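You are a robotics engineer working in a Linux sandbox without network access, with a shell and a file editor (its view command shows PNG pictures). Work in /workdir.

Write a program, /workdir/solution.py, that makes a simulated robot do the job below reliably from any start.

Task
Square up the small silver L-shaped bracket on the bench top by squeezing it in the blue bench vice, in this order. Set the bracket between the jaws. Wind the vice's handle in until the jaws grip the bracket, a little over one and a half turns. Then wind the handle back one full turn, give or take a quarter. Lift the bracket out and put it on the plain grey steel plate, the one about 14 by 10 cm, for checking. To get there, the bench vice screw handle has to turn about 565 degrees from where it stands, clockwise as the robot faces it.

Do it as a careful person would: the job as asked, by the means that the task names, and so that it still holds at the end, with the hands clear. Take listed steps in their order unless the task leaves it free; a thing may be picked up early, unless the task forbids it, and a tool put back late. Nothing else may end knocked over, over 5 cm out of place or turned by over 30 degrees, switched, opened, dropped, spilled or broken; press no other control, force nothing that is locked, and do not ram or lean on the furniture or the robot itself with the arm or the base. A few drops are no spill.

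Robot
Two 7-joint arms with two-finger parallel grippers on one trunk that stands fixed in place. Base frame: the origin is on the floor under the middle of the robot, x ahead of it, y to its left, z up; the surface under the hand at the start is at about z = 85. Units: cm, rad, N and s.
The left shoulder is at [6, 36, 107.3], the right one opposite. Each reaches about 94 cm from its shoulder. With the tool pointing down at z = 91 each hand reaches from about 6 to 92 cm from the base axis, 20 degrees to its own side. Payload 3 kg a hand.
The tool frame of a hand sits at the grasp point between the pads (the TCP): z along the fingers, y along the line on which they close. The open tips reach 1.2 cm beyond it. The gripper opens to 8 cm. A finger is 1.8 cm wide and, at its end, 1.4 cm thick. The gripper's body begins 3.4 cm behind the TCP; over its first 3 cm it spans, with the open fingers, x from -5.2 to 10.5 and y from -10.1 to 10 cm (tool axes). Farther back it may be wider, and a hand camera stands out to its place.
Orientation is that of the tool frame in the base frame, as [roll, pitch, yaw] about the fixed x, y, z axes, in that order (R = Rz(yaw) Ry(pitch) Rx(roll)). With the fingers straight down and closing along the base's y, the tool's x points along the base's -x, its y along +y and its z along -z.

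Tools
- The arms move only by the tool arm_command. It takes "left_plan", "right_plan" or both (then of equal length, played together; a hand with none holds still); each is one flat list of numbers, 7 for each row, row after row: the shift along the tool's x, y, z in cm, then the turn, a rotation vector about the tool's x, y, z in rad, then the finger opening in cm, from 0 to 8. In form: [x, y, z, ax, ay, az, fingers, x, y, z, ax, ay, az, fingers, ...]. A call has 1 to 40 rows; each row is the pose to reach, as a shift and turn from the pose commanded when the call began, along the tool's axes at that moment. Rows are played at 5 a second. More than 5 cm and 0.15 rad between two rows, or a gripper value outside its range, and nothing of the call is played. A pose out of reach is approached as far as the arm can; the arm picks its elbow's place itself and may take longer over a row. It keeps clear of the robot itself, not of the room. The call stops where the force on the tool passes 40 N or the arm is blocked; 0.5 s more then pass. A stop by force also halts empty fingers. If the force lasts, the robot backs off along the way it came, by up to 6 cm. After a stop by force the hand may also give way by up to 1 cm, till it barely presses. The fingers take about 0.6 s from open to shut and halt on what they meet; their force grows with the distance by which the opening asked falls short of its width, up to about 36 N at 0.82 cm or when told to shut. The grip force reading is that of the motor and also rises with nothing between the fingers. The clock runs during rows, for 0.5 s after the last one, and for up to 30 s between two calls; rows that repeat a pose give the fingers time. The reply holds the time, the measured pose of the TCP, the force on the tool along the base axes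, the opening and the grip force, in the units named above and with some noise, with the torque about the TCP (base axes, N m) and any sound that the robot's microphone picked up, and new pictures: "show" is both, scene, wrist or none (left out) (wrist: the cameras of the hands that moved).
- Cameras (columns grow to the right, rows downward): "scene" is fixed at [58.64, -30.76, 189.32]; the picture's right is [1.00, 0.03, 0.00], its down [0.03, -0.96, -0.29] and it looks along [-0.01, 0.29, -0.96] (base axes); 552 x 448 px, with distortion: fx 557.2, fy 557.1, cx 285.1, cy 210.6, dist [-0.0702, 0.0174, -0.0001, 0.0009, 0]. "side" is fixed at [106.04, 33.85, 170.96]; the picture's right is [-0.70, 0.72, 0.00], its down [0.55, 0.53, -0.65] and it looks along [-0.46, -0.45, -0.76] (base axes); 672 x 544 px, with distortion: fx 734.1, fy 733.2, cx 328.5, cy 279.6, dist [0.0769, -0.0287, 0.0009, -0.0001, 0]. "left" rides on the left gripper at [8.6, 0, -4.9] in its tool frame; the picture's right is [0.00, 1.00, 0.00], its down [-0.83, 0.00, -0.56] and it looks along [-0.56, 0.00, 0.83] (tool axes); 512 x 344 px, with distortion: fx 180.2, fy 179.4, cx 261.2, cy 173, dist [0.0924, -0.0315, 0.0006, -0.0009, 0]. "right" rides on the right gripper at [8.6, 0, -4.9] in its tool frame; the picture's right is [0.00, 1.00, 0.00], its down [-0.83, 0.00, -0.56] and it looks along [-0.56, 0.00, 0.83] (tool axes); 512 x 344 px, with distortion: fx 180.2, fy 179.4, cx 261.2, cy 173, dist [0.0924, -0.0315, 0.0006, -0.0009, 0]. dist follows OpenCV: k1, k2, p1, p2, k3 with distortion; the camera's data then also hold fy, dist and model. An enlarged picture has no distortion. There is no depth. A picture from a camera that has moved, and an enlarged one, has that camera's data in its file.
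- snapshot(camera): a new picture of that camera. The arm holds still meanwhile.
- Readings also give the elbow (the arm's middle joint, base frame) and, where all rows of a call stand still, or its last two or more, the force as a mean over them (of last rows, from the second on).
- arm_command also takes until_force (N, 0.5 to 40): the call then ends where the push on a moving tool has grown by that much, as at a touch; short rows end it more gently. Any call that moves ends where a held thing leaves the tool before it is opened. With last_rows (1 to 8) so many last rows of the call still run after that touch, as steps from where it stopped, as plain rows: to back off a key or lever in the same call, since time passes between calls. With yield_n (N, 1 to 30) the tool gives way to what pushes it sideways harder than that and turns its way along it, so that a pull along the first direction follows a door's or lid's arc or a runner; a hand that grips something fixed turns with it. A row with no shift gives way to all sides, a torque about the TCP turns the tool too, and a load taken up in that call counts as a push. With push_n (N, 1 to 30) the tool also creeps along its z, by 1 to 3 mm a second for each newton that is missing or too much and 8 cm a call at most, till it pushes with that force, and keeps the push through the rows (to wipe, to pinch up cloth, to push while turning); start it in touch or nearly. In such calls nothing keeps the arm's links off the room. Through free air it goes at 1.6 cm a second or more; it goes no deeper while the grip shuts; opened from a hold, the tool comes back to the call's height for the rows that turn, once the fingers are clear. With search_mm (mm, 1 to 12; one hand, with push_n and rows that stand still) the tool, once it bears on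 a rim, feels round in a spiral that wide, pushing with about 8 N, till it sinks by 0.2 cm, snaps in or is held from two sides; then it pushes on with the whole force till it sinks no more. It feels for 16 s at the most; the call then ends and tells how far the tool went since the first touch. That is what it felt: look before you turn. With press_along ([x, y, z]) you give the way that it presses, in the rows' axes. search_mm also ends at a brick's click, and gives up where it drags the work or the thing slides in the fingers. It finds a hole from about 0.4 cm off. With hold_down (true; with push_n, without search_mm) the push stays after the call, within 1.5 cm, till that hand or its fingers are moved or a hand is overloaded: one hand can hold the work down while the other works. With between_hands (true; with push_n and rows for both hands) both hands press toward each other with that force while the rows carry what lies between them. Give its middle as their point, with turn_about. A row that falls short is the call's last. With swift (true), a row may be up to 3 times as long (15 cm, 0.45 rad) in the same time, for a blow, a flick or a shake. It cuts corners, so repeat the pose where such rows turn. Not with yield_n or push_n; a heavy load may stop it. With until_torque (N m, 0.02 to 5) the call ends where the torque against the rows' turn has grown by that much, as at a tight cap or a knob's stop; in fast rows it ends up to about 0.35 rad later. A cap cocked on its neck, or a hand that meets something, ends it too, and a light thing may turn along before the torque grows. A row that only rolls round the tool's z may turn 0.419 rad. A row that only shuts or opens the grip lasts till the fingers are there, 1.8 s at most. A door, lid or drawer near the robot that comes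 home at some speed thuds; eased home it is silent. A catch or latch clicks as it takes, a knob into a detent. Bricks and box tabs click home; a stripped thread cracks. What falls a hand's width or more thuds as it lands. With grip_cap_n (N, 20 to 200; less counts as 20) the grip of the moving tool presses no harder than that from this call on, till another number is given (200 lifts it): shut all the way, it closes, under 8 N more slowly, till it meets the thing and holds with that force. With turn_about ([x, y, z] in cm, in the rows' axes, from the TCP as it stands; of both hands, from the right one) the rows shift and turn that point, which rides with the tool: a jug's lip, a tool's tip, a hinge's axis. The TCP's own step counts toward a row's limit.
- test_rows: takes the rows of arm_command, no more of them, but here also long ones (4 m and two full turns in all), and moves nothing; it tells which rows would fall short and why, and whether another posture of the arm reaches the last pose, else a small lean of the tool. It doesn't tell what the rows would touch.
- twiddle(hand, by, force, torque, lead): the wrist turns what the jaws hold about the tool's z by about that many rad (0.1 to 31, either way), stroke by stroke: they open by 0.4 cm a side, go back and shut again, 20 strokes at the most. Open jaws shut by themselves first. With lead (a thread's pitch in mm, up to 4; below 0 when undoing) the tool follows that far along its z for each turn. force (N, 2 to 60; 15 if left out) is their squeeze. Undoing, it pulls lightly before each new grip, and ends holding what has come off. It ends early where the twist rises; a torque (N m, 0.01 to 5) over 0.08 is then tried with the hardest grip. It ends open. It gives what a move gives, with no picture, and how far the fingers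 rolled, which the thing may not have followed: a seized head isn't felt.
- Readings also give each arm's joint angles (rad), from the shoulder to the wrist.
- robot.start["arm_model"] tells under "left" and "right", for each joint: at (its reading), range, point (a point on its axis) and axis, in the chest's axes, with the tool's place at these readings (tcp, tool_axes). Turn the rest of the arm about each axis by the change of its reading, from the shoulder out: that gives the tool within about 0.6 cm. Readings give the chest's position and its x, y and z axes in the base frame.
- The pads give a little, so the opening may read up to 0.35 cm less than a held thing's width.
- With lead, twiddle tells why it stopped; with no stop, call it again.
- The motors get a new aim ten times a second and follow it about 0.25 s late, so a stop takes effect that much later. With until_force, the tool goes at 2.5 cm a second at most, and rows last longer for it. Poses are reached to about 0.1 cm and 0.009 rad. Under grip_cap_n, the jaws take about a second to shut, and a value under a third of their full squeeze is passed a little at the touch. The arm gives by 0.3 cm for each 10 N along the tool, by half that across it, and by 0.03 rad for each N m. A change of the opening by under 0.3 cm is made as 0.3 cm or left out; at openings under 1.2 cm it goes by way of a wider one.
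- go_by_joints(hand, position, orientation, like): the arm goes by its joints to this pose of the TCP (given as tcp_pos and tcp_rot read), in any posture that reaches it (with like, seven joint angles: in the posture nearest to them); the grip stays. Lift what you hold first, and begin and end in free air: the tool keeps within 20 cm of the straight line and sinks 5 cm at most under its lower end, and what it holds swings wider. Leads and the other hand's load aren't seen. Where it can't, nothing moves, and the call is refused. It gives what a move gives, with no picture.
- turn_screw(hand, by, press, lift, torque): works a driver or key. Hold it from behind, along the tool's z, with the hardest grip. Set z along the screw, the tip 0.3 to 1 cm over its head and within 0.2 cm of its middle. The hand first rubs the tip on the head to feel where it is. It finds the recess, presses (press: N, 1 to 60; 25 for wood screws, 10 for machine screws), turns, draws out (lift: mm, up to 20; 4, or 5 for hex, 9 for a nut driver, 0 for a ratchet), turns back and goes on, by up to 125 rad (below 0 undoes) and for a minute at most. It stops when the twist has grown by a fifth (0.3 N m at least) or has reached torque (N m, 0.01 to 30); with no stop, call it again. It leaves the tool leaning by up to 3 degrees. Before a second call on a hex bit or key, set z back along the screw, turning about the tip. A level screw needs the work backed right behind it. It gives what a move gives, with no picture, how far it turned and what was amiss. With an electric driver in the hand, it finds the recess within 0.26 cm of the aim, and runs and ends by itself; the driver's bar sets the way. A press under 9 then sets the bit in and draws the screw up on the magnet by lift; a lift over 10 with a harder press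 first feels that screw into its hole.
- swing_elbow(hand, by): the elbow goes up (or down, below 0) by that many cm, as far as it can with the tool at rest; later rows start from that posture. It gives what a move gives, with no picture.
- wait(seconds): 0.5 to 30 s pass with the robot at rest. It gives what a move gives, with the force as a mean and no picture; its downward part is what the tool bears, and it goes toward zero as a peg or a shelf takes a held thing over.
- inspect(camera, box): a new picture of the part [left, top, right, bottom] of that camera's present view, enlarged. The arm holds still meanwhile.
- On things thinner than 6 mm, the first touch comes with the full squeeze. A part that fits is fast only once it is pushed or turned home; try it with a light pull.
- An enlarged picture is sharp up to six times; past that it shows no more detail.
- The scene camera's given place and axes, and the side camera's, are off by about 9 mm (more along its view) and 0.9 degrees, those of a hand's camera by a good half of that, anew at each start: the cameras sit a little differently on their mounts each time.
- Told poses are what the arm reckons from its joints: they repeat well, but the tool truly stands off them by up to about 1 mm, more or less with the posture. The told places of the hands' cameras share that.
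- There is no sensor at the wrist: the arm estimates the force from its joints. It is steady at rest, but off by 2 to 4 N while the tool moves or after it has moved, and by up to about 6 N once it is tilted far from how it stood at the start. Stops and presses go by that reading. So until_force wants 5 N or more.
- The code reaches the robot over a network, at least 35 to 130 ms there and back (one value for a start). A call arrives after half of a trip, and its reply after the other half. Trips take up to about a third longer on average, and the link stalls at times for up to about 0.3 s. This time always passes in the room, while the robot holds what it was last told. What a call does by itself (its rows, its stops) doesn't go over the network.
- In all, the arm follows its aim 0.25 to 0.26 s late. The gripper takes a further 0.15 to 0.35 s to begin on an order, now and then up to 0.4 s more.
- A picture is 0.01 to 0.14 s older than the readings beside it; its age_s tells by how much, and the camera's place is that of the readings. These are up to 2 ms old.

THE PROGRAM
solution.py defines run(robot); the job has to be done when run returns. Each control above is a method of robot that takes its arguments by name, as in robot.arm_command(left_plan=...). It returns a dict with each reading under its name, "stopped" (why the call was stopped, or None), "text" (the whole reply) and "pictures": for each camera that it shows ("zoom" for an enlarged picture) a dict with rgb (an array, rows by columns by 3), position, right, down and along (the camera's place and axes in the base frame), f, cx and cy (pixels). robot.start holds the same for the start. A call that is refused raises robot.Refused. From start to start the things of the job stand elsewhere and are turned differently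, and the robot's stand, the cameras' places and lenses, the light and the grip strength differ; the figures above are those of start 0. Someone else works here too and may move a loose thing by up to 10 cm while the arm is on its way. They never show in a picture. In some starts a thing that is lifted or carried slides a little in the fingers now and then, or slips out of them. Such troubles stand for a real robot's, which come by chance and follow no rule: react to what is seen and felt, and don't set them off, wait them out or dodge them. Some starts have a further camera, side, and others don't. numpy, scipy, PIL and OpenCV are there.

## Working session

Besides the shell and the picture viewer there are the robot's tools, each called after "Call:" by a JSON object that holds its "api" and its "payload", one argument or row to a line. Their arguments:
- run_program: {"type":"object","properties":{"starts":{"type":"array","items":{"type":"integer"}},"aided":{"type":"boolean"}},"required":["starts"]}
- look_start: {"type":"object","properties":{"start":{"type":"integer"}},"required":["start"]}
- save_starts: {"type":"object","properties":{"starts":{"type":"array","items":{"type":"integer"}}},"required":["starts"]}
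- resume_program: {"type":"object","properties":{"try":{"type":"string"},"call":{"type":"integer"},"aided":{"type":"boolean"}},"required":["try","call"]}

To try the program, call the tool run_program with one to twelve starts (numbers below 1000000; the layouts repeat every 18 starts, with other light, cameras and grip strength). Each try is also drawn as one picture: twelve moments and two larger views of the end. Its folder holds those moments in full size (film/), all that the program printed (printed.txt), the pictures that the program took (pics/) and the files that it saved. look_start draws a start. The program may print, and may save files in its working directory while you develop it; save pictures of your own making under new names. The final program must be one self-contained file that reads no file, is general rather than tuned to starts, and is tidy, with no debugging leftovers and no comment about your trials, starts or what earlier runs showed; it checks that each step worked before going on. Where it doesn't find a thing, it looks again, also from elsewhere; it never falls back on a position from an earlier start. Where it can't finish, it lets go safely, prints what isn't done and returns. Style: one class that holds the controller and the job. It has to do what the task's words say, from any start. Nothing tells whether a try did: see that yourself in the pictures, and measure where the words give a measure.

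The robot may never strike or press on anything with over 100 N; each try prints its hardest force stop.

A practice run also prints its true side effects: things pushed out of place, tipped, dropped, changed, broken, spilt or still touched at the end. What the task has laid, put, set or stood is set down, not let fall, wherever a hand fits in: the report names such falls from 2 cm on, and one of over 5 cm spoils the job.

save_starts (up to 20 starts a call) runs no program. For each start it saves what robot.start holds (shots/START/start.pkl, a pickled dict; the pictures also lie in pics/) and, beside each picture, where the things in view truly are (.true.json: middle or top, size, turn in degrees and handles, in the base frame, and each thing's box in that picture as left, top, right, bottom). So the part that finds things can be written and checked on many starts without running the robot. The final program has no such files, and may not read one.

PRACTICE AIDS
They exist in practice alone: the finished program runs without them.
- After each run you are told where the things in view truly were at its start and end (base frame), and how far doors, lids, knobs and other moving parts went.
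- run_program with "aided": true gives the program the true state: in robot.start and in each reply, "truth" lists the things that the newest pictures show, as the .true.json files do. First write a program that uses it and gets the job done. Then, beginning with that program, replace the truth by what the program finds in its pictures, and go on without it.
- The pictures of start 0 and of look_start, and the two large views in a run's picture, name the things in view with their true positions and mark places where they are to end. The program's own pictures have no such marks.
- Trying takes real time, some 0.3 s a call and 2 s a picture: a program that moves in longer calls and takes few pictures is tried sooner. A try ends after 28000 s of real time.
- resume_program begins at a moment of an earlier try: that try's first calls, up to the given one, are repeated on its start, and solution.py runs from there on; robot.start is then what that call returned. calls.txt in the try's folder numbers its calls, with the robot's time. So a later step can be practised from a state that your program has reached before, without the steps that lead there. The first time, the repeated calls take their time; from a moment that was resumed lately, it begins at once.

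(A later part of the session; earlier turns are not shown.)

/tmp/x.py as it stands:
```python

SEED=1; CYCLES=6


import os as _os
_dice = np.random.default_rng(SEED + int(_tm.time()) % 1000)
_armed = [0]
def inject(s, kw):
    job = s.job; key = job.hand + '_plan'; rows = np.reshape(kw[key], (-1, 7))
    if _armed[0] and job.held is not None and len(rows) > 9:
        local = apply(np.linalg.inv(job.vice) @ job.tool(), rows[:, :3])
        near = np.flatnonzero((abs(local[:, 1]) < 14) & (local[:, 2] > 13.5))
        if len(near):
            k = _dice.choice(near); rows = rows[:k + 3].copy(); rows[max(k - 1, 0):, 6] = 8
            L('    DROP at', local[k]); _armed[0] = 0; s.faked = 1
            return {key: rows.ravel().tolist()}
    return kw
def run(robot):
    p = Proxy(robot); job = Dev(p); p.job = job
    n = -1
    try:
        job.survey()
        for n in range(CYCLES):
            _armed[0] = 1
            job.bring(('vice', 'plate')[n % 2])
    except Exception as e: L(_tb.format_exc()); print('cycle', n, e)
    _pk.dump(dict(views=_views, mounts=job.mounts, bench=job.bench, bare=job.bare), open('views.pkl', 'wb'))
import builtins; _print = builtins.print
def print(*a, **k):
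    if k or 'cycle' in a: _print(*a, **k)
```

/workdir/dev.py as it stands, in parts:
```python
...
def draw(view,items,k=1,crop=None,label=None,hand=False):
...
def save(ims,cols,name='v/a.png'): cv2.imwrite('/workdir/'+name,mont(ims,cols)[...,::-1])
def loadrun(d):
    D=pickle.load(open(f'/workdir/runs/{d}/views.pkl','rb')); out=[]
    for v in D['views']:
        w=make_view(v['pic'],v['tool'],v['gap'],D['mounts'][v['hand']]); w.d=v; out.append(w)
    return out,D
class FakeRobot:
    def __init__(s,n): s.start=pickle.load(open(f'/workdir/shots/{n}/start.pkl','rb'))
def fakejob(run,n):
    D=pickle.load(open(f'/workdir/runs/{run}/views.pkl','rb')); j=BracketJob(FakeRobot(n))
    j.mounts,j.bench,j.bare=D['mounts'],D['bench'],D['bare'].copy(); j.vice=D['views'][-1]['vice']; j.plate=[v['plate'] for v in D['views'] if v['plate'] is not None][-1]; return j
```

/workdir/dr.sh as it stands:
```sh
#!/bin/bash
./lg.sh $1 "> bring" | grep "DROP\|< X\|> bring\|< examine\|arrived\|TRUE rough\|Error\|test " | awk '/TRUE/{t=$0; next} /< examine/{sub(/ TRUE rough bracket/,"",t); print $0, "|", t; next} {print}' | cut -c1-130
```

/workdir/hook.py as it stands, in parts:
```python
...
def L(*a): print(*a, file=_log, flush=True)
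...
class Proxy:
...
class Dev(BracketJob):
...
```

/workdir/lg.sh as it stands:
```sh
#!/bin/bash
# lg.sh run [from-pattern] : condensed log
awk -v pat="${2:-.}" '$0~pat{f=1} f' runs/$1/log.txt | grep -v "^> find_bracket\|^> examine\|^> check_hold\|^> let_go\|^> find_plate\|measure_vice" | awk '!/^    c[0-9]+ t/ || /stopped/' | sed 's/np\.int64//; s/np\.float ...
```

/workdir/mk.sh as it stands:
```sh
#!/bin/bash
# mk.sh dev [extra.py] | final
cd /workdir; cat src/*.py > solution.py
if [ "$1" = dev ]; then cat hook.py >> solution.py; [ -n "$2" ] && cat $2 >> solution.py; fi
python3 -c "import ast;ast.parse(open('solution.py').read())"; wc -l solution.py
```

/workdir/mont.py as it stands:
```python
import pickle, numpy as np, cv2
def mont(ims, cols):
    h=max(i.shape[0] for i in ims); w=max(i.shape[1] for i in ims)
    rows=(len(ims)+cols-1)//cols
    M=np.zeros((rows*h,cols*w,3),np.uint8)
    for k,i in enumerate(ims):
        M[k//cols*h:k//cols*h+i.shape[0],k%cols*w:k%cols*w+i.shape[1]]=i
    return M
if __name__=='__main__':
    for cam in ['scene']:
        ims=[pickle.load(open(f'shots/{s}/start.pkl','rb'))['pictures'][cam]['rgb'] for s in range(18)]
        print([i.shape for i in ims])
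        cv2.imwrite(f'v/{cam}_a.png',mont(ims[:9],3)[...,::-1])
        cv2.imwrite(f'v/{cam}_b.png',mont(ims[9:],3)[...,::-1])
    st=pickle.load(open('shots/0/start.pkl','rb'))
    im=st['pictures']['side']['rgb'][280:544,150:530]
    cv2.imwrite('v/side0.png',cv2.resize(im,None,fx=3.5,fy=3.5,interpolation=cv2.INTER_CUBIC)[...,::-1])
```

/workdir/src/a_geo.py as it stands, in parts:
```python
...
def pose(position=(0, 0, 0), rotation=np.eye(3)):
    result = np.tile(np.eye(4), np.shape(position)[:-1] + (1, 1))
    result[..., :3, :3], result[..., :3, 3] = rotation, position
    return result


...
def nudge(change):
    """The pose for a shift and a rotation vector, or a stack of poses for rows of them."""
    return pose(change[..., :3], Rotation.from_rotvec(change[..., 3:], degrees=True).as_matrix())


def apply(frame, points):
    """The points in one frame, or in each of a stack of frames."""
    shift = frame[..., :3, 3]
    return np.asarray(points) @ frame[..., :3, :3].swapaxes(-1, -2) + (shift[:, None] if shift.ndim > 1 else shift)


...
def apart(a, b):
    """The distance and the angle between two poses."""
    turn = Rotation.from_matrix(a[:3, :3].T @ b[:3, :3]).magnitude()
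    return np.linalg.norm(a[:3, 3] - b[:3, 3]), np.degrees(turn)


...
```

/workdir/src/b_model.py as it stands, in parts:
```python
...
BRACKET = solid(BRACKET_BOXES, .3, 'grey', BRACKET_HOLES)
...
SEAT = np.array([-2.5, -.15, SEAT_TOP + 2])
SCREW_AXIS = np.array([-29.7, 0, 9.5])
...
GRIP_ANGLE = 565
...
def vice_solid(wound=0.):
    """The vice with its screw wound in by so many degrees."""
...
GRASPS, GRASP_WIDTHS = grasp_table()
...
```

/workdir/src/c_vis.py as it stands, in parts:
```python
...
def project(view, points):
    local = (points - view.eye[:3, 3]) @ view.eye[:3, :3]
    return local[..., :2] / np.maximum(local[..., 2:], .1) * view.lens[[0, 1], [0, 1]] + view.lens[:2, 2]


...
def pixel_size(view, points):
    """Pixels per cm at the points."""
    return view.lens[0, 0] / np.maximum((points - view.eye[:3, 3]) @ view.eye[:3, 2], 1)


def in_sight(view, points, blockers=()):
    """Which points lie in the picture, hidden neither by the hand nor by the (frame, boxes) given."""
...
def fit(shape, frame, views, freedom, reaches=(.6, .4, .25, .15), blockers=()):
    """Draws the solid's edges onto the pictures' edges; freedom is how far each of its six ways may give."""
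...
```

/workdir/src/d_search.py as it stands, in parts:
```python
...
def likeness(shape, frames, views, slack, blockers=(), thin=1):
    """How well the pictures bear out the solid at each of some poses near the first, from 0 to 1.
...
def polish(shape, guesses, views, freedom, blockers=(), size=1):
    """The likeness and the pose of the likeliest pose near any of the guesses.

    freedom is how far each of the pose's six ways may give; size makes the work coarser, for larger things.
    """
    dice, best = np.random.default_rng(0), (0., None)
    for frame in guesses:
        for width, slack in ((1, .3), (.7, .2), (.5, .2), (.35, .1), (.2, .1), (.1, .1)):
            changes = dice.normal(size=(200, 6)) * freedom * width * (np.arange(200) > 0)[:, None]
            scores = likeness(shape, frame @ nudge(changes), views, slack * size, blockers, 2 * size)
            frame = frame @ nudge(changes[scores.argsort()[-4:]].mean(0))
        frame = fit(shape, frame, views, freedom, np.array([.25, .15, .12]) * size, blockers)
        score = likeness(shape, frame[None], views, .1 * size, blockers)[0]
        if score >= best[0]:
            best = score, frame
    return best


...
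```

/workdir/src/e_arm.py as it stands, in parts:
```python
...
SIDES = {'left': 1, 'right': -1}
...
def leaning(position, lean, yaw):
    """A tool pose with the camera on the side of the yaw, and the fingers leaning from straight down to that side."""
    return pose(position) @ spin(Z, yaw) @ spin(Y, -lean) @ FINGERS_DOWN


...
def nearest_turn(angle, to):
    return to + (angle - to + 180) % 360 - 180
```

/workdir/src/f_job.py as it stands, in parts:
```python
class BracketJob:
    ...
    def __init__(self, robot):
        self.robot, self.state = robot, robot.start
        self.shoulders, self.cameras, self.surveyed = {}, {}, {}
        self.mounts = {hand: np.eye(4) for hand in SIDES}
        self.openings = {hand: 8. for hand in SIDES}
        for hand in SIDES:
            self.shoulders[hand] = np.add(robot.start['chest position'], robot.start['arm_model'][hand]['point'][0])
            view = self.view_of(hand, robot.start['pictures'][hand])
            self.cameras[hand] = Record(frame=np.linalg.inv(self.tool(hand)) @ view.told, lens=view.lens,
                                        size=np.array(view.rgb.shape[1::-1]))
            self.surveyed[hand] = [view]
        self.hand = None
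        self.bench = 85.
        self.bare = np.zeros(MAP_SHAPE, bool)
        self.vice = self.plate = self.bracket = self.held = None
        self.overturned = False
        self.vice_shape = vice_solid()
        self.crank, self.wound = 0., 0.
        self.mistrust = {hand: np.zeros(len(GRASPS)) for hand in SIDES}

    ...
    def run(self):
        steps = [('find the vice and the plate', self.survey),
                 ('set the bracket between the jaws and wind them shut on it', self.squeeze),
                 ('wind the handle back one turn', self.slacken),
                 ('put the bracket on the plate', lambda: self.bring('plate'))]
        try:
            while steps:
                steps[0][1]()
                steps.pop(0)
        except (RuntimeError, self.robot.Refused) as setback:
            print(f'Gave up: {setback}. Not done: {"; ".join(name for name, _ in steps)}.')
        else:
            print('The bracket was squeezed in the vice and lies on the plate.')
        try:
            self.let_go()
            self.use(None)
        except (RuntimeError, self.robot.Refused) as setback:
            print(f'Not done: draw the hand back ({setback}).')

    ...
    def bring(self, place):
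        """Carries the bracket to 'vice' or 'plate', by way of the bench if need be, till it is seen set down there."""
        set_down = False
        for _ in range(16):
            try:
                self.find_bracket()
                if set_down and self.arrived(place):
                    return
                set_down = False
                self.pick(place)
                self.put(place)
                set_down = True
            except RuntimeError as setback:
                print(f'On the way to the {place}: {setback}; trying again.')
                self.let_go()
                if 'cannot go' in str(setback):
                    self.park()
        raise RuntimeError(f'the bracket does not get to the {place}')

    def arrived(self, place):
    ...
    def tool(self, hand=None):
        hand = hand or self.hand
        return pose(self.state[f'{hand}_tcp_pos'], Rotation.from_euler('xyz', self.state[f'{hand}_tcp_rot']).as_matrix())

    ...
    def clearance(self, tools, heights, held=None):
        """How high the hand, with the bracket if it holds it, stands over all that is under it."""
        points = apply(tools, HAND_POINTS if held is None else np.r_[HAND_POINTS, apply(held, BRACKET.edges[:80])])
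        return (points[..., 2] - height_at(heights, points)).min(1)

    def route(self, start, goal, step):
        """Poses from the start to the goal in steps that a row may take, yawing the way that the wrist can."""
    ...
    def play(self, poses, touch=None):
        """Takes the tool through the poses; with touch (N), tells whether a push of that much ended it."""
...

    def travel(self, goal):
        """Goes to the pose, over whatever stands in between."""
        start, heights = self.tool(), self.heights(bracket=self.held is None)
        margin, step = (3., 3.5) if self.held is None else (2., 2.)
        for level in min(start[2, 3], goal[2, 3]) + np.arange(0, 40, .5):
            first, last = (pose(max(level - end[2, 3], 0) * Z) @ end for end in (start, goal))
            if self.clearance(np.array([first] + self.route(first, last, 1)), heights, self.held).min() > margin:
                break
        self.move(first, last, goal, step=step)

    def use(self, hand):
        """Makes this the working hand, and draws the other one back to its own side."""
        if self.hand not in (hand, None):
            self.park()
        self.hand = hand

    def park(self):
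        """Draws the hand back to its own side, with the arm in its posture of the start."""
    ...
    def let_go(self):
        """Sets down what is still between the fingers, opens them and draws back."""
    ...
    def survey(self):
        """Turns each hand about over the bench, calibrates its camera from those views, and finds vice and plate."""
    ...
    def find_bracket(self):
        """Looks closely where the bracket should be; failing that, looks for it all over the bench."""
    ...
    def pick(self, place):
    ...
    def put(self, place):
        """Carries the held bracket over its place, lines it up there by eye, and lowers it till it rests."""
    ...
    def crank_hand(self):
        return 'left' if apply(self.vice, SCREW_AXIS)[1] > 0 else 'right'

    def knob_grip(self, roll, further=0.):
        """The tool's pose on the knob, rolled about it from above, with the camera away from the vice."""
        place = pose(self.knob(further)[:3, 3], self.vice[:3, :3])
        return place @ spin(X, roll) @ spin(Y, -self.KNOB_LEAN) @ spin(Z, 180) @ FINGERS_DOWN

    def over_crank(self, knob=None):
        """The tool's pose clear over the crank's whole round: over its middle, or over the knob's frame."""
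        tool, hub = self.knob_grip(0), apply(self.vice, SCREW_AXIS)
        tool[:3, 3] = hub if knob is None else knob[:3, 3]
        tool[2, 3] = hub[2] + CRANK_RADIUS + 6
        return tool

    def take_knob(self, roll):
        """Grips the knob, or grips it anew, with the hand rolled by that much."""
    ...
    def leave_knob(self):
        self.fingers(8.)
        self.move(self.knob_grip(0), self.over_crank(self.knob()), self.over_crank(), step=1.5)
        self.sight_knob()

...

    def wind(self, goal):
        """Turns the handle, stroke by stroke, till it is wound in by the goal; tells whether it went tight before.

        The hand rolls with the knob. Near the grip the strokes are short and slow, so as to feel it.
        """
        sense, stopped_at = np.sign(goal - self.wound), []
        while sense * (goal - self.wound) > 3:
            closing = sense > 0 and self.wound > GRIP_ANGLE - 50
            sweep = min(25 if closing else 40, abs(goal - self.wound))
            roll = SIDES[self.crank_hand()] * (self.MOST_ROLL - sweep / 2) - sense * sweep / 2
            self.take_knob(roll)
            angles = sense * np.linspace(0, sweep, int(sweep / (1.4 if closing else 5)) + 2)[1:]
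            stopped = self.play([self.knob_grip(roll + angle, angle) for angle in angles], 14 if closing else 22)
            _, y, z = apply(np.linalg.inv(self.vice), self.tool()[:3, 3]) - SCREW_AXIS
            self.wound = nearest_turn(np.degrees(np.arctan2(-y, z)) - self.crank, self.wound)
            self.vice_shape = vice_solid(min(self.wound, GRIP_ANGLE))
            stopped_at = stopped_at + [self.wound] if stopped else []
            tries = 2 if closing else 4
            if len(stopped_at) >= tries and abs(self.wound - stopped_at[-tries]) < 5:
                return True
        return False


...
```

View /workdir/v/a.png

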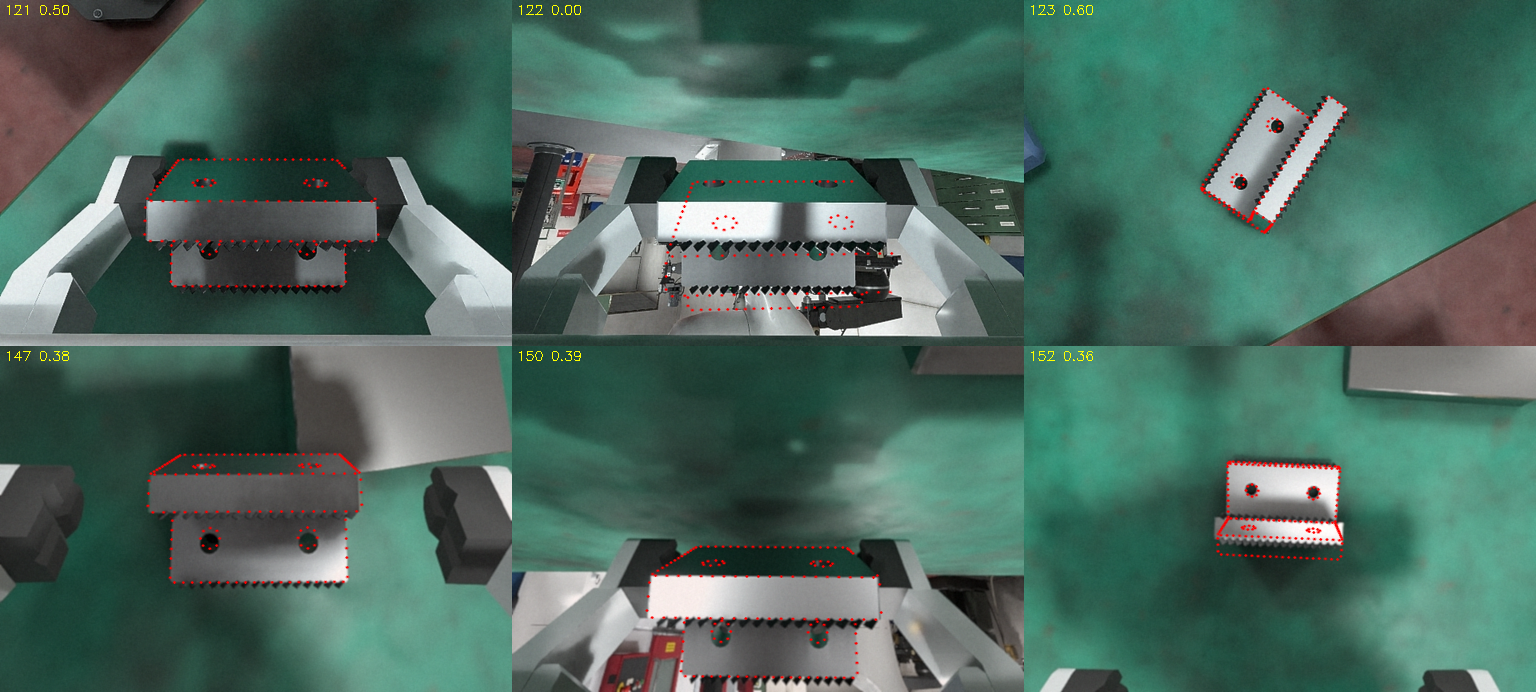

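```bash
cd /workdir; cat > t19.py <<'E'
from dev import *
import time
def pol(shape, guess, views, freedom, blockers, mode):
    dice=np.random.default_rng(0); frame=guess
    for width, slack in ((1, .3), (.7, .2), (.5, .2), (.35, .1), (.2, .1), (.1, .1)):
        changes = dice.normal(size=(200, 6)) * freedom * width * (np.arange(200) > 0)[:, None]
        if mode>=2: changes*=dice.uniform(.3,1.3,(200,1))
        scores = likeness(shape, frame @ nudge(changes), views, slack, blockers, 2)
        k=4 if mode in (0,3) or width<.4 else 1
        frame = frame @ nudge(changes[scores.argsort()[-k:]].mean(0))
    frame = fit(shape, frame, views, freedom, np.array([.25, .15, .12]), blockers)
    return likeness(shape, frame[None], views, .1, blockers)[0], frame
rng=np.random.default_rng(1); R=[]
for run in ('017_start2','016_start2','011_start12','010_start7'):
    W,D=loadrun(run)
    c=[v for v in W if 'fits' in v.d and v.d['fits'][0][0]=='br' and v.d['gap']<7 and v.d['fits'][0][1]>.3]
    for v in c[-14:]:
        true=v.d['fits'][0][2]; bl=[(v.d['vice'],vice_solid().boxes)]
        for amp in (0,.2,.4):
            g=true@nudge(rng.normal(size=6)*[1,.2,1,3,20,3]*amp)
            r=[pol(BRACKET,g,[v],(.5,.5,.5,7,7,7),bl,m) for m in range(4)]
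            R.append([amp]+[x for s,f in r for x in (s,apart(f,true)[0]<.3 and apart(f,true)[1]<4)])
R=np.array(R,float)
for a in (0,.2,.4): print(a,(R[:,0]==a).sum(),R[R[:,0]==a,1:].mean(0))
E
time python3 t19.py
```

```text
0 33 [0.58 0.94 0.58 0.88 0.58 0.82 0.57 0.91]
0.2 33 [0.58 0.94 0.57 0.85 0.58 0.91 0.58 0.94]
0.4 33 [0.58 0.88 0.57 0.82 0.56 0.7  0.58 0.91]
real	0m45.088s
user	0m42.835s
sys	0m2.386s
```

```bash
cd /workdir; cat > t20.py <<'E'
from dev import *
W,D=loadrun('017_start2')
held=np.linalg.inv(W[121].d['tool'])@W[121].d['fits'][0][2]
v=W[122]; e=v.d['tool']@held
for fr in ((.03,.03,.03,.3,.3,.3),(.1,.1,.1,1,1,1),(.25,.25,.25,3,3,3),(.5,.5,.5,7,7,7)):
    s,f=polish(BRACKET,[e],[v],fr); print(fr,s,apart(e,f))
print(likeness(BRACKET,e[None],[v],.1),likeness(BRACKET,e[None],[v],.3), pixel_size(v,e[:3,3]))
E
python3 t20.py
```

```text
(0.03, 0.03, 0.03, 0.3, 0.3, 0.3) 0.4396199722155907 (np.float64(0.058634304817893404), np.float64(0.7737042631817077))
(0.1, 0.1, 0.1, 1, 1, 1) 0.45641763276811176 (np.float64(0.1089072563576767), np.float64(2.3689152445992097))
(0.25, 0.25, 0.25, 3, 3, 3) 0.4548408365460181 (np.float64(0.10113272106929345), np.float64(2.2421390820836122))
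(0.5, 0.5, 0.5, 7, 7, 7) 0.43346730551779955 (np.float64(0.1880697782792461), np.float64(2.1194773315255535))
[0.42] [0.46] 31.50819714785586
```

```bash
cd /workdir; python3 - <<'E'
def sub(f,a,b):
    s=open(f).read(); assert s.count(a)==1,(f,a,s.count(a)); open(f,'w').write(s.replace(a,b))
f='src/f_job.py'
s=open(f).read()
a=s.index("        set_down = False\n        for _ in range(16):"); b=s.index("        raise RuntimeError(f'the bracket does not get to the {place}')")
s=s[:a]+'''        set_down, trouble = False, ''
        for _ in range(25):
            try:
                if trouble:
                    self.let_go()
                if 'cannot go' in trouble:
                    self.park()
                trouble = ''
                self.find_bracket()
                if set_down and self.arrived(place):
                    return
                set_down = False
                self.pick(place)
                self.put(place)
                set_down = True
            except self.setbacks as setback:
                trouble = str(setback)
                print(f'On the way to the {place}: {trouble}; trying again.')
'''+s[b:]
a=s.index("    def travel(self, goal):"); b=s.index("    def use(self, hand):")
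s=s[:a]+'''    def travel(self, goal):
        """Goes to the pose, no higher than it takes to clear what stands in between."""
        start, heights = self.tool(), self.heights(bracket=self.held is None)
        margin, step = (3., 3.) if self.held is None else (2., 2.)
        way = np.array([start] + self.route(start, goal, step))
        rows = np.arange(len(way))
        ramps = 1.9 * np.maximum(abs(rows[:, None] - rows) - 1, 0)
        way[:, 2, 3] += np.maximum(margin - self.clearance(way, heights, self.held) - ramps, 0).max(1)
        self.play([*self.route(start, way[0], step), *way, way[-1], *self.route(way[-1], goal, step), goal, goal])

'''+s[b:]
s=s.replace("except (RuntimeError, self.robot.Refused) as setback:","except self.setbacks as setback:")
s=s.replace("""        self.robot, self.state = robot, robot.start
""","""        self.robot, self.state = robot, robot.start
        self.setbacks = RuntimeError, robot.Refused
""")
a=s.index("    def wind(self, goal):"); b=s.index("def run(robot):")
s=s[:a]+'''    def stroke(self, sweep, closing):
        """Turns the handle by so many degrees, the hand rolling with the knob; tells whether a push ended that."""
        roll = SIDES[self.crank_hand()] * (self.MOST_ROLL - abs(sweep) / 2) - sweep / 2
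        self.take_knob(roll)
        angles = np.linspace(0, sweep, int(abs(sweep) / (1.4 if closing else 5)) + 2)[1:]
        stopped = self.play([self.knob_grip(roll + angle, angle) for angle in angles], 14 if closing else 22)
        _, y, z = apply(np.linalg.inv(self.vice), self.tool()[:3, 3]) - SCREW_AXIS
        self.wound = nearest_turn(np.degrees(np.arctan2(-y, z)) - self.crank, self.wound)
        self.vice_shape = vice_solid(min(self.wound, GRIP_ANGLE))
        return stopped

    def wind(self, goal):
        """Turns the handle, stroke by stroke, till it is wound in by the goal; tells whether it went tight before.

        Near the grip the strokes are short and slow, so as to feel it.
        """
        sense, stopped_at, mishaps = np.sign(goal - self.wound), [], 0
        while sense * (goal - self.wound) > 3:
            closing = sense > 0 and self.wound > GRIP_ANGLE - 50
            try:
                stopped = self.stroke(sense * min(25 if closing else 40, abs(goal - self.wound)), closing)
            except self.setbacks as setback:
                mishaps += 1
                if mishaps > 3:
                    raise
                print(f'At the handle: {setback}; taking hold anew.')
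                self.leave_knob()
                continue
            stopped_at = stopped_at + [self.wound] if stopped else []
            tries = 2 if closing else 4
            if len(stopped_at) >= tries and abs(self.wound - stopped_at[-tries]) < 5:
                return True
        return False


'''+s[b:]
open(f,'w').write(s)
sub('src/d_search.py',"""    for frame in guesses:
        for width""","""    for guess in guesses:
        frame = guess
        for width""")
sub('src/d_search.py',"""        frame = fit(shape, frame, views, freedom, np.array([.25, .15, .12]) * size, blockers)
        score = likeness(shape, frame[None], views, .1 * size, blockers)[0]
        if score >= best[0]:
            best = score, frame
""","""        for frame in (fit(shape, start, views, freedom, np.array([.25, .15, .12]) * size, blockers) for start in (guess, frame)):
            score = likeness(shape, frame[None], views, .1 * size, blockers)[0]
            if score >= best[0]:
                best = score, frame
""")
sub('src/d_search.py',"""        for frame in (fit(shape, start, views, freedom, np.array([.25, .15, .12]) * size, blockers) for start in (guess, frame)):
""","""        for start in (guess, frame):
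            frame = fit(shape, start, views, freedom, np.array([.25, .15, .12]) * size, blockers)
""")
E
cat > drops.py <<'E'


import os as _os
_dice = np.random.default_rng(SEED + int(_tm.time()) % 1000)
_armed = [0]
def inject(s, kw):
    job = s.job; key = job.hand + '_plan'; rows = np.reshape(kw[key], (-1, 7))
    if _armed[0] and job.held is not None and len(rows) > 9:
        local = apply(np.linalg.inv(job.vice) @ job.tool(), rows[:, :3])
        near = np.flatnonzero((abs(local[:, 1]) < ZONE[1]) & (abs(local[:, 1]) > ZONE[0]) & (local[:, 2] > 12.5))
        if len(near):
            k = _dice.choice(near); rows = rows[[*range(k + 1)] + [k] * 8].copy(); rows[k + 1:k + 6, 6] = 7
            L('    DROP at', local[k]); _armed[0] = 0; s.faked = 1
            return {key: rows.ravel().tolist()}
    return kw
def run(robot):
    p = Proxy(robot); job = Dev(p); p.job = job
    n = -1
    try:
        job.survey()
        for n in range(CYCLES):
            _armed[0] = 1
            job.bring(('vice', 'plate')[n % 2])
    except Exception as e: L(_tb.format_exc()); print('cycle', n, e)
    _pk.dump(dict(views=_views, mounts=job.mounts, bench=job.bench, bare=job.bare), open('views.pkl', 'wb'))
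import builtins; _print = builtins.print
def print(*a, **k):
    if k or 'cycle' in a: _print(*a, **k)
E
cat > t21.py <<'E'
from dev import *
j=fakejob('017_start3',3)
def fake(hand,start,goal,held,br):
    j.hand=hand; j.held=held; j.bracket=br; j.tool=lambda h=None: start
    j.play=lambda poses,touch=None: out.extend(poses)
    out=[]; j.travel(goal); P=np.array([start]+out)
    print(len(P),'maxstep %.2f %.1f'%tuple(np.max([apart(a,b) for a,b in zip(P,P[1:])],0))); print(P[:,:3,3].T.round(1))
g=GRASPS[41]; seat=j.vice@pose(SEAT); pl=j.plate@pose((0,0,3.2)); pl=pose(pl[:3,3])
fake('right',seat@g,pose(2.4*Z)@pl@g,np.linalg.inv(g),None)
fake('right',pose((85,-11,87))@g,pose(2.4*Z)@seat@g,np.linalg.inv(g),None)
fake('left',leaning((54,37,116),0,0),j.over_crank(),None,seat)
E
python3 t21.py; (echo; echo "SEED=1; CYCLES=6; ZONE=5,13"; cat drops.py) > /tmp/x.py; ./mk.sh dev /tmp/x.py
```

```text
1240 solution.py
Traceback (most recent call last):
  File "/workdir/t21.py", line 2, in <module>
    j=fakejob('017_start3',3)
  File "/workdir/dev.py", line 45, in fakejob
    D=pickle.load(open(f'/workdir/runs/{run}/views.pkl','rb')); j=BracketJob(FakeRobot(n))
                                                                  ~~~~~~~~~~^^^^^^^^^^^^^^
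  File "main", line 518, in __init__
AttributeError: 'FakeRobot' object has no attribute 'Refused'
```

```bash
cd /workdir; sed -i "s/^class FakeRobot:/class FakeRobot:\n    Refused=KeyError/" dev.py; python3 t21.py
```

```text
27 maxstep 2.95 0.0
[[ 78.1  78.1  78.1  78.1  78.3  78.6  78.8  79.   79.3  79.5  79.7  80.   80.2  80.4  80.7  80.9  81.2  81.4  81.6  81.9  82.1  82.3  82.6  82.6  82.6  82.6
   82.6]
 [  9.9   9.9   9.9   9.9   8.    6.1   4.2   2.3   0.5  -1.4  -3.3  -5.2  -7.1  -9.  -10.9 -12.8 -14.7 -16.6 -18.5 -20.3 -22.2 -24.1 -26.  -26.  -26.  -26.
  -26. ]
 [ 98.1  99.7 101.3 101.3 101.6 101.6 101.6 101.6 101.3 100.9  98.6  97.   96.6  96.3  94.2  93.8  93.5  93.1  92.8  92.4  92.   91.7  91.3  91.3  91.3  91.3
   91.3]]
21 maxstep 3.32 0.0
[[ 83.5  83.5  83.5  83.5  83.1  82.7  82.3  81.8  81.4  81.   80.6  80.2  79.8  79.3  78.9  78.5  78.1  78.1  78.1  78.1  78.1]
 [-11.  -11.  -11.  -11.   -9.4  -7.8  -6.2  -4.6  -3.   -1.4   0.3   1.9   3.5   5.1   6.7   8.3   9.9   9.9   9.9   9.9   9.9]
 [ 87.8  89.4  90.9  90.9  93.7  95.   96.   98.   99.  100.2 101.2 102.2 102.2 102.2 102.2 102.2 102.2 102.2 100.5 100.5 100.5]]
34 maxstep 1.07 6.7
[[ 54.   54.   54.   53.9  53.9  53.8  53.8  53.7  53.6  53.6  53.5  53.5  53.4  53.3  53.3  53.2  53.2  53.1  53.1  53.   52.9  52.9  52.8  52.8  52.7  52.6
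   52.6  52.5  52.5  52.4  52.4  52.4  52.4  52.4]
 [ 37.   37.   37.   36.   35.   34.   33.   32.   31.   30.   29.   28.   27.   26.   25.   24.   23.   22.   21.   20.   19.   18.   17.   16.   15.   14.
   13.   12.   11.   10.   10.   10.   10.   10. ]
 [116.  116.  116.  115.6 115.3 114.9 114.5 114.1 113.8 113.4 113.  112.7 112.3 111.9 111.6 111.2 110.8 110.4 110.1 109.7 109.3 109.  108.6 108.2 107.9 107.5
  107.1 106.7 106.4 106.  106.  106.  106.  106. ]]
```

Call:
{"api": "run_program", "payload": {
  "starts": [3,4],
  "aided": true
}}

```text
start 3: the program ran to its end; ended at 1919 s after 634 calls; force stops 1, the hardest at 40 N; side effects: rough bracket1 tipped; rough bracket1 was dropped, not set down; rough bracket was let fall 11 cm into its place; picture: runs/018_start3/film.png
truly, at the start (base frame, cm): rough bracket middle [85.0, -11.0, 87.0], turned 90.0 degrees; bench vice top [79.7, 10.0, 95.3], turned -90.0 degrees; bench vice screw handle middle [56.9, 10.0, 97.3], turned to -0.0 degrees (shut 0.0, open 360.0); bright steel plate middle [84.0, -26.0, 85.6], turned -180.0 degrees; bench vice jaw middle [74.4, 10.0, 94.7], slid to -0.0 (shut 1.1, open -5.0); sanding block middle [65.0, -40.0, 86.5], turned 90.0 degrees; rusty shaft middle [80.0, -43.0, 86.1], turned 90.0 degrees
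truly, at the end (base frame, cm): rough bracket middle [76.4, -3.5, 85.7], turned -165.0 degrees; bench vice top [79.7, 10.0, 95.3], turned -90.0 degrees; bench vice screw handle middle [56.9, 11.3, 97.0], turned to -27.8 degrees (shut 0.0, open 360.0); bright steel plate middle [84.0, -26.0, 85.6], turned -180.0 degrees; bench vice jaw middle [74.4, 10.0, 94.7], slid to -0.03 (shut 1.1, open -5.0); rusty flange middle [98.0, -14.0, 86.2], turned 90.0 degrees; sanding block middle [65.0, -40.0, 86.5], turned 90.0 degrees; rusty shaft middle [80.0, -43.0, 86.1], turned 90.0 degrees; ultrasonic bath timer dial middle [111.1, -11.0, 90.5], turned to 0.0 degrees (shut 0.0, open 60.0); oily gear middle [97.0, -37.5, 86.2], turned 99.0 degrees; ultrasonic bath start button middle [111.6, -21.0, 90.0], slid to -0.0 (shut 0.0, open 0.4)
truly, parts that move: bench vice screw handle turns from 0 (shut) to 360 (open) degrees: -0 at the start, -27.8 to -0 on the way, -27.8 at the end; bench vice jaw slides from 11 (shut) to -50 (open) mm: -0 at the start, -0.3 to -0 on the way, -0.3 at the end; ultrasonic bath timer dial turns from 0 (shut) to 60 (open) degrees: 0 at the start, 0 to 0 on the way, 0 at the end; ultrasonic bath start button slides from 0 (shut) to 4 (open) mm: -0 at the start, -0 to -0 on the way, -0 at the end; ultrasonic bath lid turns from 0 (shut) to 105 (open) degrees: -0 at the start, -0 to -0 on the way, -0 at the end; dot marker mark button slides from 0 (shut) to 4 (open) mm: -0 at the start, -0 to -0 on the way, -0 at the end
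cycle 2 the bracket does not get to the vice

start 4: the program ran to its end; ended at 1045 s after 605 calls; force stops 0; side effects: rough bracket1 tipped; rough bracket1 was dropped, not set down; rough bracket was let fall 12 cm into its place; picture: runs/018_start4/film.png
truly, at the start (base frame, cm): rough bracket middle [85.0, -11.0, 87.0], turned 90.0 degrees; bench vice top [79.7, 10.0, 95.3], turned -90.0 degrees; bench vice screw handle middle [56.9, 10.0, 97.3], turned to -0.0 degrees (shut 0.0, open 360.0); bright steel plate middle [84.0, -26.0, 85.6], turned 180.0 degrees; bench vice jaw middle [74.4, 10.0, 94.7], slid to -0.0 (shut 1.1, open -5.0); sanding block middle [65.0, -40.0, 86.5], turned 90.0 degrees
truly, at the end (base frame, cm): rough bracket middle [91.6, -1.2, 87.0], turned -153.0 degrees; bench vice top [79.7, 10.0, 95.3], turned -90.0 degrees; bench vice screw handle middle [56.9, 10.0, 97.3], turned to -0.0 degrees (shut 0.0, open 360.0); bright steel plate middle [84.0, -26.0, 85.6], turned -180.0 degrees; bench vice jaw middle [74.4, 10.0, 94.7], slid to -0.0 (shut 1.1, open -5.0); rusty flange middle [98.0, -14.0, 86.2], turned 90.0 degrees; ultrasonic bath timer dial middle [111.1, -11.0, 90.5], turned to 0.0 degrees (shut 0.0, open 60.0); ultrasonic bath start button middle [111.5, -21.0, 90.0], slid to -0.0 (shut 0.0, open 0.4); oily gear middle [97.0, -37.5, 86.2], turned 99.0 degrees; ultrasonic bath lid middle [121.5, -18.0, 99.4], turned to -0.0 degrees (shut 0.0, open 105.0); rusty shaft middle [80.0, -43.0, 86.1], turned 90.0 degrees; blue rag middle [119.7, 14.2, 85.1], its own corners [[131.0, 5.3, 85.1], [128.8, 24.9, 85.1], [109.1, 22.8, 85.2], [111.3, 3.2, 85.2]], 100% lying open; sanding block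 middle [65.0, -40.0, 86.5], turned 90.0 degrees
truly, parts that move: bench vice screw handle turns from 0 (shut) to 360 (open) degrees: -0 at the start, -0 to -0 on the way, -0 at the end; bench vice jaw slides from 11 (shut) to -50 (open) mm: -0 at the start, -0 to -0 on the way, -0 at the end; ultrasonic bath timer dial turns from 0 (shut) to 60 (open) degrees: 0 at the start, 0 to 0 on the way, 0 at the end; ultrasonic bath start button slides from 0 (shut) to 4 (open) mm: -0 at the start, -0 to -0 on the way, -0 at the end; ultrasonic bath lid turns from 0 (shut) to 105 (open) degrees: -0 at the start, -0 to -0 on the way, -0 at the end; dot marker mark button slides from 0 (shut) to 4 (open) mm: -0 at the start, -0 to -0 on the way, -0 at the end; hand tapper jig slide slides from 0 (shut) to 115 (open) mm: 0 at the start, 0 to 0 on the way, 0 at the end
cycle 3 the bracket does not get to the plate
```

```bash
cd /workdir; ./dr.sh 018_start3 | uniq -c | cut -c1-135 | head -60; echo; ./dr.sh 018_start4 | uniq -c | cut -c1-135| head -60
```

```text
      1 > bring vice
      1 < examine (T, '[ 85.08 -11.02 86.95] [0. 0. 0.2]', '') cpu1 | 
      1  DROP at [-1.89 -8.18 17.21]
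      1 < X put it slipped out of the fingers
      1 < examine (F, '[81.81 1.93 90.45] [-0.3 -0.2 -0.3]', '') cpu13 |  ([71.6, -5.5, 88.0], -139.0, 90)
      1 < examine (T, '[71.66 -5.66 87.95] [-89.7 2.6 107.5]', '') cpu1 |  ([71.6, -5.5, 88.0], -139.0, 90)
      1 < X pick the fingers touched something
      1 < examine (T, '[71.64 -5.54 88.03] [-89.6 -0. 107.1]', '') cpu1 |  ([71.6, -5.5, 88.0], -139.0, 90)
      1 < examine (T, '[79.72 9.92 97.24] [ 0. 0. -179.6]', '') cpu1 |  ([79.7, 9.9, 97.3], -90.0, 0)
      1 < arrived True cpu0
      1 > bring plate
      1 < examine (T, '[79.72 9.91 97.24] [ 0. 0. -179.7]', '') cpu1 |  ([79.7, 9.9, 97.3], -90.0, 0)
      1  DROP at [ 0.26 -9.58 16.3 ]
      1 < X put it slipped out of the fingers
      1 < examine (T, '[79.85 5.66 97.24] [ 0. 0. -179.8]', '') cpu1 |  ([79.8, 5.7, 97.3], -90.0, 0)
      1 < examine (T, '[79.85 5.66 97.24] [ 0. 0. -179.8]', '') cpu5 |  ([79.8, 5.7, 97.3], -90.0, 0)
      1 < examine (T, '[ 84.19 -26.03 88.21] [ 0. 0. -179.8]', '') cpu1 |  ([84.1, -26.0, 88.2], -90.0, 0)
      1 < arrived True cpu0
      1 > bring vice
      1 < examine (T, '[ 84.19 -26.04 88.19] [ 0. 0. -179.7]', '') cpu1 |  ([84.1, -26.0, 88.2], -90.0, 0)
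      1  DROP at [-0.24 -5.84 16.85]
      1 < X put it slipped out of the fingers
      1 < examine (T, '[77.03 4.46 96.6 ] [-179. 61.5 -15.2]', '') cpu1 |  ([77.0, 4.5, 96.6], -106.0, 119)
      1 < examine (T, '[77.03 4.46 96.6 ] [-179. 61.5 -15.2]', '') cpu22 |  ([77.0, 4.5, 96.6], -106.0, 119)
      1 < X put the arm met something
      1 < examine (F, '[75.98 -3.41 86.87] [-86.3 45.9 -13.2]', '') cpu14 |  ([76.4, -3.5, 85.7], -165.0, 135)
      1 < examine (F, '[75.98 -3.41 86.87] [-86.3 45.9 -13.2]', '') cpu15 |  ([76.4, -3.5, 85.7], -165.0, 135)
      1 < examine (F, '[75.98 -3.41 86.87] [-86.3 45.9 -13.2]', '') cpu17 |  ([76.4, -3.5, 85.7], -165.0, 135)
      1 < examine (F, '[75.98 -3.41 86.87] [-86.3 45.9 -13.2]', '') cpu14 |  ([76.4, -3.5, 85.7], -165.0, 135)
      1 < examine (F, '[75.98 -3.41 86.87] [-86.3 45.9 -13.2]', '') cpu29 |  ([76.4, -3.5, 85.7], -165.0, 135)
      1 < examine (F, '[75.98 -3.41 86.87] [-86.3 45.9 -13.2]', '') cpu24 |  ([76.4, -3.5, 85.7], -165.0, 135)
      1 < examine (F, '[75.98 -3.41 86.87] [-86.3 45.9 -13.2]', '') cpu12 |  ([76.4, -3.5, 85.7], -165.0, 135)
      1 < examine (F, '[75.98 -3.41 86.87] [-86.3 45.9 -13.2]', '') cpu30 |  ([76.4, -3.5, 85.7], -165.0, 135)
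      1 < examine (F, '[75.98 -3.41 86.87] [-86.3 45.9 -13.2]', '') cpu15 |  ([76.4, -3.5, 85.7], -165.0, 135)
      1 < examine (F, '[75.98 -3.41 86.87] [-86.3 45.9 -13.2]', '') cpu22 |  ([76.4, -3.5, 85.7], -165.0, 135)
      2 < examine (F, '[75.98 -3.41 86.87] [-86.3 45.9 -13.2]', '') cpu19 |  ([76.4, -3.5, 85.7], -165.0, 135)
      1 < examine (F, '[75.98 -3.41 86.87] [-86.3 45.9 -13.2]', '') cpu25 |  ([76.4, -3.5, 85.7], -165.0, 135)
      1 < X find_bracket the bracket is not to be seen
      1 < examine (F, '[75.98 -3.41 86.87] [-86.3 45.9 -13.2]', '') cpu14 |  ([76.4, -3.5, 85.7], -165.0, 135)
      1 < examine (F, '[75.98 -3.41 86.87] [-86.3 45.9 -13.2]', '') cpu17 |  ([76.4, -3.5, 85.7], -165.0, 135)
      1 < examine (T, '[77.36 -5.69 85.1 ] [ 17.8 56.3 -60.8]', '') cpu14 |  ([76.4, -3.5, 85.7], -165.0, 135)
      1 < X choose no hand can carry the bracket from where it is
      1 < X pick no hand can carry the bracket from where it is
      1 < examine (T, '[77.46 -5.65 84.72] [ 19.9 55.3 -59.3]', '') cpu17 |  ([76.4, -3.5, 85.7], -165.0, 135)
      1 < X choose no hand can carry the bracket from where it is
      1 < X pick no hand can carry the bracket from where it is
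      1 < examine (F, '[77.46 -5.65 84.72] [ 19.9 55.3 -59.3]', '') cpu17 |  ([76.4, -3.5, 85.7], -165.0, 135)
      1 < examine (F, '[77.46 -5.65 84.72] [ 19.9 55.3 -59.3]', '') cpu15 |  ([76.4, -3.5, 85.7], -165.0, 135)
      1 < examine (F, '[77.46 -5.65 84.72] [ 19.9 55.3 -59.3]', '') cpu28 |  ([76.4, -3.5, 85.7], -165.0, 135)
      1 < examine (T, '[77.33 -5.74 85.23] [ 16.7 55.2 -62. ]', '') cpu17 |  ([76.4, -3.5, 85.7], -165.0, 135)
      1 < X choose no hand can carry the bracket from where it is
      1 < X pick no hand can carry the bracket from where it is
      1 < examine (T, '[77.47 -5.65 84.71] [ 21. 55.4 -58.5]', '') cpu17 |  ([76.4, -3.5, 85.7], -165.0, 135)
      1 < X choose no hand can carry the bracket from where it is
      1 < X pick no hand can carry the bracket from where it is
      1 < examine (T, '[77.46 -5.59 84.62] [ 20.8 56.6 -58.8]', '') cpu17 |  ([76.4, -3.5, 85.7], -165.0, 135)
      1 < X choose no hand can carry the bracket from where it is
      1 < X pick no hand can carry the bracket from where it is
      1 < examine (T, '[77.47 -5.62 84.6 ] [ 19.9 55.7 -59.7]', '') cpu14 |  ([76.4, -3.5, 85.7], -165.0, 135)
      1 < X choose no hand can carry the bracket from where it is

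      1 > bring vice
      1 < examine (T, '[ 84.91 -11.07 86.94] [0. 0. 0.1]', '') cpu1 | 
      1  DROP at [-1.9 -8.13 17.24]
      1 < X put it slipped out of the fingers
      1 < examine (T, '[75.31 -5.67 86.93] [ 0. 0. -111.5]', 'OVER') cpu1 |  ([75.4, -5.6, 87.0], 159.0, 90)
      1 < examine (T, '[75.31 -5.67 86.93] [ 0. 0. -111.5]', 'OVER') cpu20 |  ([75.4, -5.6, 87.0], 159.0, 90)
      1 < X put it slipped out of the fingers
      1 < examine (T, '[75.41 -5.84 86.93] [ 0. 0. -106.1]', 'OVER') cpu4 |  ([75.5, -5.8, 87.0], 164.0, 90)
      1 < examine (T, '[ 71.62 -11.86 86.92] [ 0. 0. -179.9]', '') cpu3 |  ([71.7, -11.8, 87.0], -90.0, 0)
      1 < arrived False cpu0
      1 < examine (T, '[79.59 9.74 97.23] [ 0. 0. 179.]', '') cpu1 |  ([79.7, 9.8, 97.3], -91.0, 0)
      1 < arrived True cpu0
      1 > bring plate
      1 < examine (T, '[79.6 9.73 97.31] [ 0. 0. 179.]', '') cpu1 |  ([79.7, 9.8, 97.3], -91.0, 0)
      1  DROP at [ 0.21 -9.56 16.24]
      1 < X put it slipped out of the fingers
      1 < examine (F, '[80.71 0.41 90.45] [ 0.1 0.1 179.1]', '') cpu26 |  ([86.2, -10.4, 85.7], 118.0, 135)
      1 < examine (F, '[80.71 0.41 90.45] [ 0.1 0.1 179.1]', '') cpu41 |  ([86.2, -10.4, 85.7], 118.0, 135)
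      1 < examine (F, '[80.71 0.41 90.45] [ 0.1 0.1 179.1]', '') cpu24 |  ([86.2, -10.4, 85.7], 118.0, 135)
      1 < examine (F, '[80.71 0.41 90.45] [ 0.1 0.1 179.1]', '') cpu22 |  ([86.2, -10.4, 85.7], 118.0, 135)
      1 < examine (F, '[80.71 0.41 90.45] [ 0.1 0.1 179.1]', '') cpu41 |  ([86.2, -10.4, 85.7], 118.0, 135)
      1 < examine (F, '[80.71 0.41 90.45] [ 0.1 0.1 179.1]', '') cpu20 |  ([86.2, -10.4, 85.7], 118.0, 135)
      1 < examine (F, '[80.71 0.41 90.45] [ 0.1 0.1 179.1]', '') cpu41 |  ([86.2, -10.4, 85.7], 118.0, 135)
      1 < examine (F, '[80.71 0.41 90.45] [ 0.1 0.1 179.1]', '') cpu28 |  ([86.2, -10.4, 85.7], 118.0, 135)
      1 < examine (T, '[ 86.11 -10.4 85.7 ] [-179.6 45.1 28.6]', '') cpu17 |  ([86.2, -10.4, 85.7], 118.0, 135)
      1 < examine (T, '[ 83.15 -11.88 86.93] [0. 0. 0.5]', 'OVER') cpu3 |  ([83.3, -11.8, 87.0], -90.0, 90)
      1 < arrived False cpu0
      1 < examine (T, '[ 58.06 -17.99 87.02] [0. 0. 0.2]', 'OVER') cpu20 |  ([58.2, -17.9, 87.0], -90.0, 90)
      1 < arrived False cpu0
      1 < examine (T, '[ 59.55 -18.01 86.96] [ 0. 0. -179.7]', '') cpu3 |  ([59.6, -17.9, 87.0], -90.0, 0)
      1 < arrived False cpu1
      1 < examine (T, '[ 84.05 -26.01 88.1 ] [ 0. 0. -179.4]', '') cpu1 |  ([84.1, -25.9, 88.2], -89.0, 0)
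      1 < arrived True cpu0
      1 > bring vice
      1 < examine (T, '[ 84.04 -26. 88.12] [ 0. 0. -179.3]', '') cpu1 |  ([84.1, -25.9, 88.2], -89.0, 0)
      1  DROP at [-0.27 -5.74 16.75]
      1 < X put it slipped out of the fingers
      1 < examine (T, '[ 84.36 -18.88 87.6 ] [ 13.8 -0.3 -179.8]', '') cpu5 |  ([84.5, -18.8, 87.7], -90.0, 15)
      1 < examine (T, '[79.67 9.72 97.19] [ 0. 0. -179.2]', '') cpu1 |  ([79.7, 9.8, 97.3], -90.0, 0)
      1 < arrived True cpu0
      1 > bring plate
      1 < examine (T, '[79.67 9.7 97.22] [ 0. 0. -179.5]', '') cpu1 |  ([79.7, 9.8, 97.3], -90.0, 0)
      1  DROP at [ 0.34 -9.55 16.23]
      1 < X put it slipped out of the fingers
      1 < examine (T, '[91.48 -1.31 86.93] [ 0. 0. -62.7]', 'OVER') cpu1 |  ([91.6, -1.2, 87.0], -153.0, 90)
      1 < examine (T, '[91.48 -1.31 86.93] [ 0. 0. -62.7]', 'OVER') cpu5 |  ([91.6, -1.2, 87.0], -153.0, 90)
      1 < examine (T, '[91.48 -1.31 86.93] [ 0. 0. -62.7]', 'OVER') cpu24 |  ([91.6, -1.2, 87.0], -153.0, 90)
      1 < X choose no hand can carry the bracket from where it is
      1 < X pick no hand can carry the bracket from where it is
      1 < examine (T, '[91.48 -1.32 86.93] [ 0. 0. -62.7]', 'OVER') cpu1 |  ([91.6, -1.2, 87.0], -153.0, 90)
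      1 < X choose no hand can carry the bracket from where it is
      1 < X pick no hand can carry the bracket from where it is
      1 < examine (T, '[91.5 -1.31 86.86] [ 0. 0. -63.]', 'OVER') cpu1 |  ([91.6, -1.2, 87.0], -153.0, 90)
      1 < X choose no hand can carry the bracket from where it is
      1 < X pick no hand can carry the bracket from where it is
      1 < examine (T, '[91.49 -1.33 86.96] [ 0. 0. -62.8]', 'OVER') cpu1 |  ([91.6, -1.2, 87.0], -153.0, 90)
      1 < X choose no hand can carry the bracket from where it is
      1 < X pick no hand can carry the bracket from where it is
      1 < examine (T, '[91.49 -1.31 86.87] [ 0. 0. -62.8]', 'OVER') cpu1 |  ([91.6, -1.2, 87.0], -153.0, 90)
      1 < X choose no hand can carry the bracket from where it is
```

```bash
cd /workdir; cat > t15.py <<'E'
from dev import *
ims=[]
for run,key in (('018_start4',[86.2,-10.4,85.7]),('018_start3',[76.4,-3.5,85.7])):
    W,D=loadrun(run); k=0
    for n,v in enumerate(W):
        t=v.d['truth'].get('rough bracket')
        if t and t[0]==key and 'fits' in v.d:
            s=pixel_size(v,np.array(key)); u=project(v,np.array(key))
            if s>13 and in_sight(v,np.array([key]))[0] and k<6:
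                k+=1; f=max(v.d['fits'],key=lambda f:f[1])
                ims.append(draw(v,[(BRACKET,f[2])],label='%s %d %.2f'%(run,n,f[1])))
save(ims,3)
E
python3 t15.py
```

```text
(no output)
```

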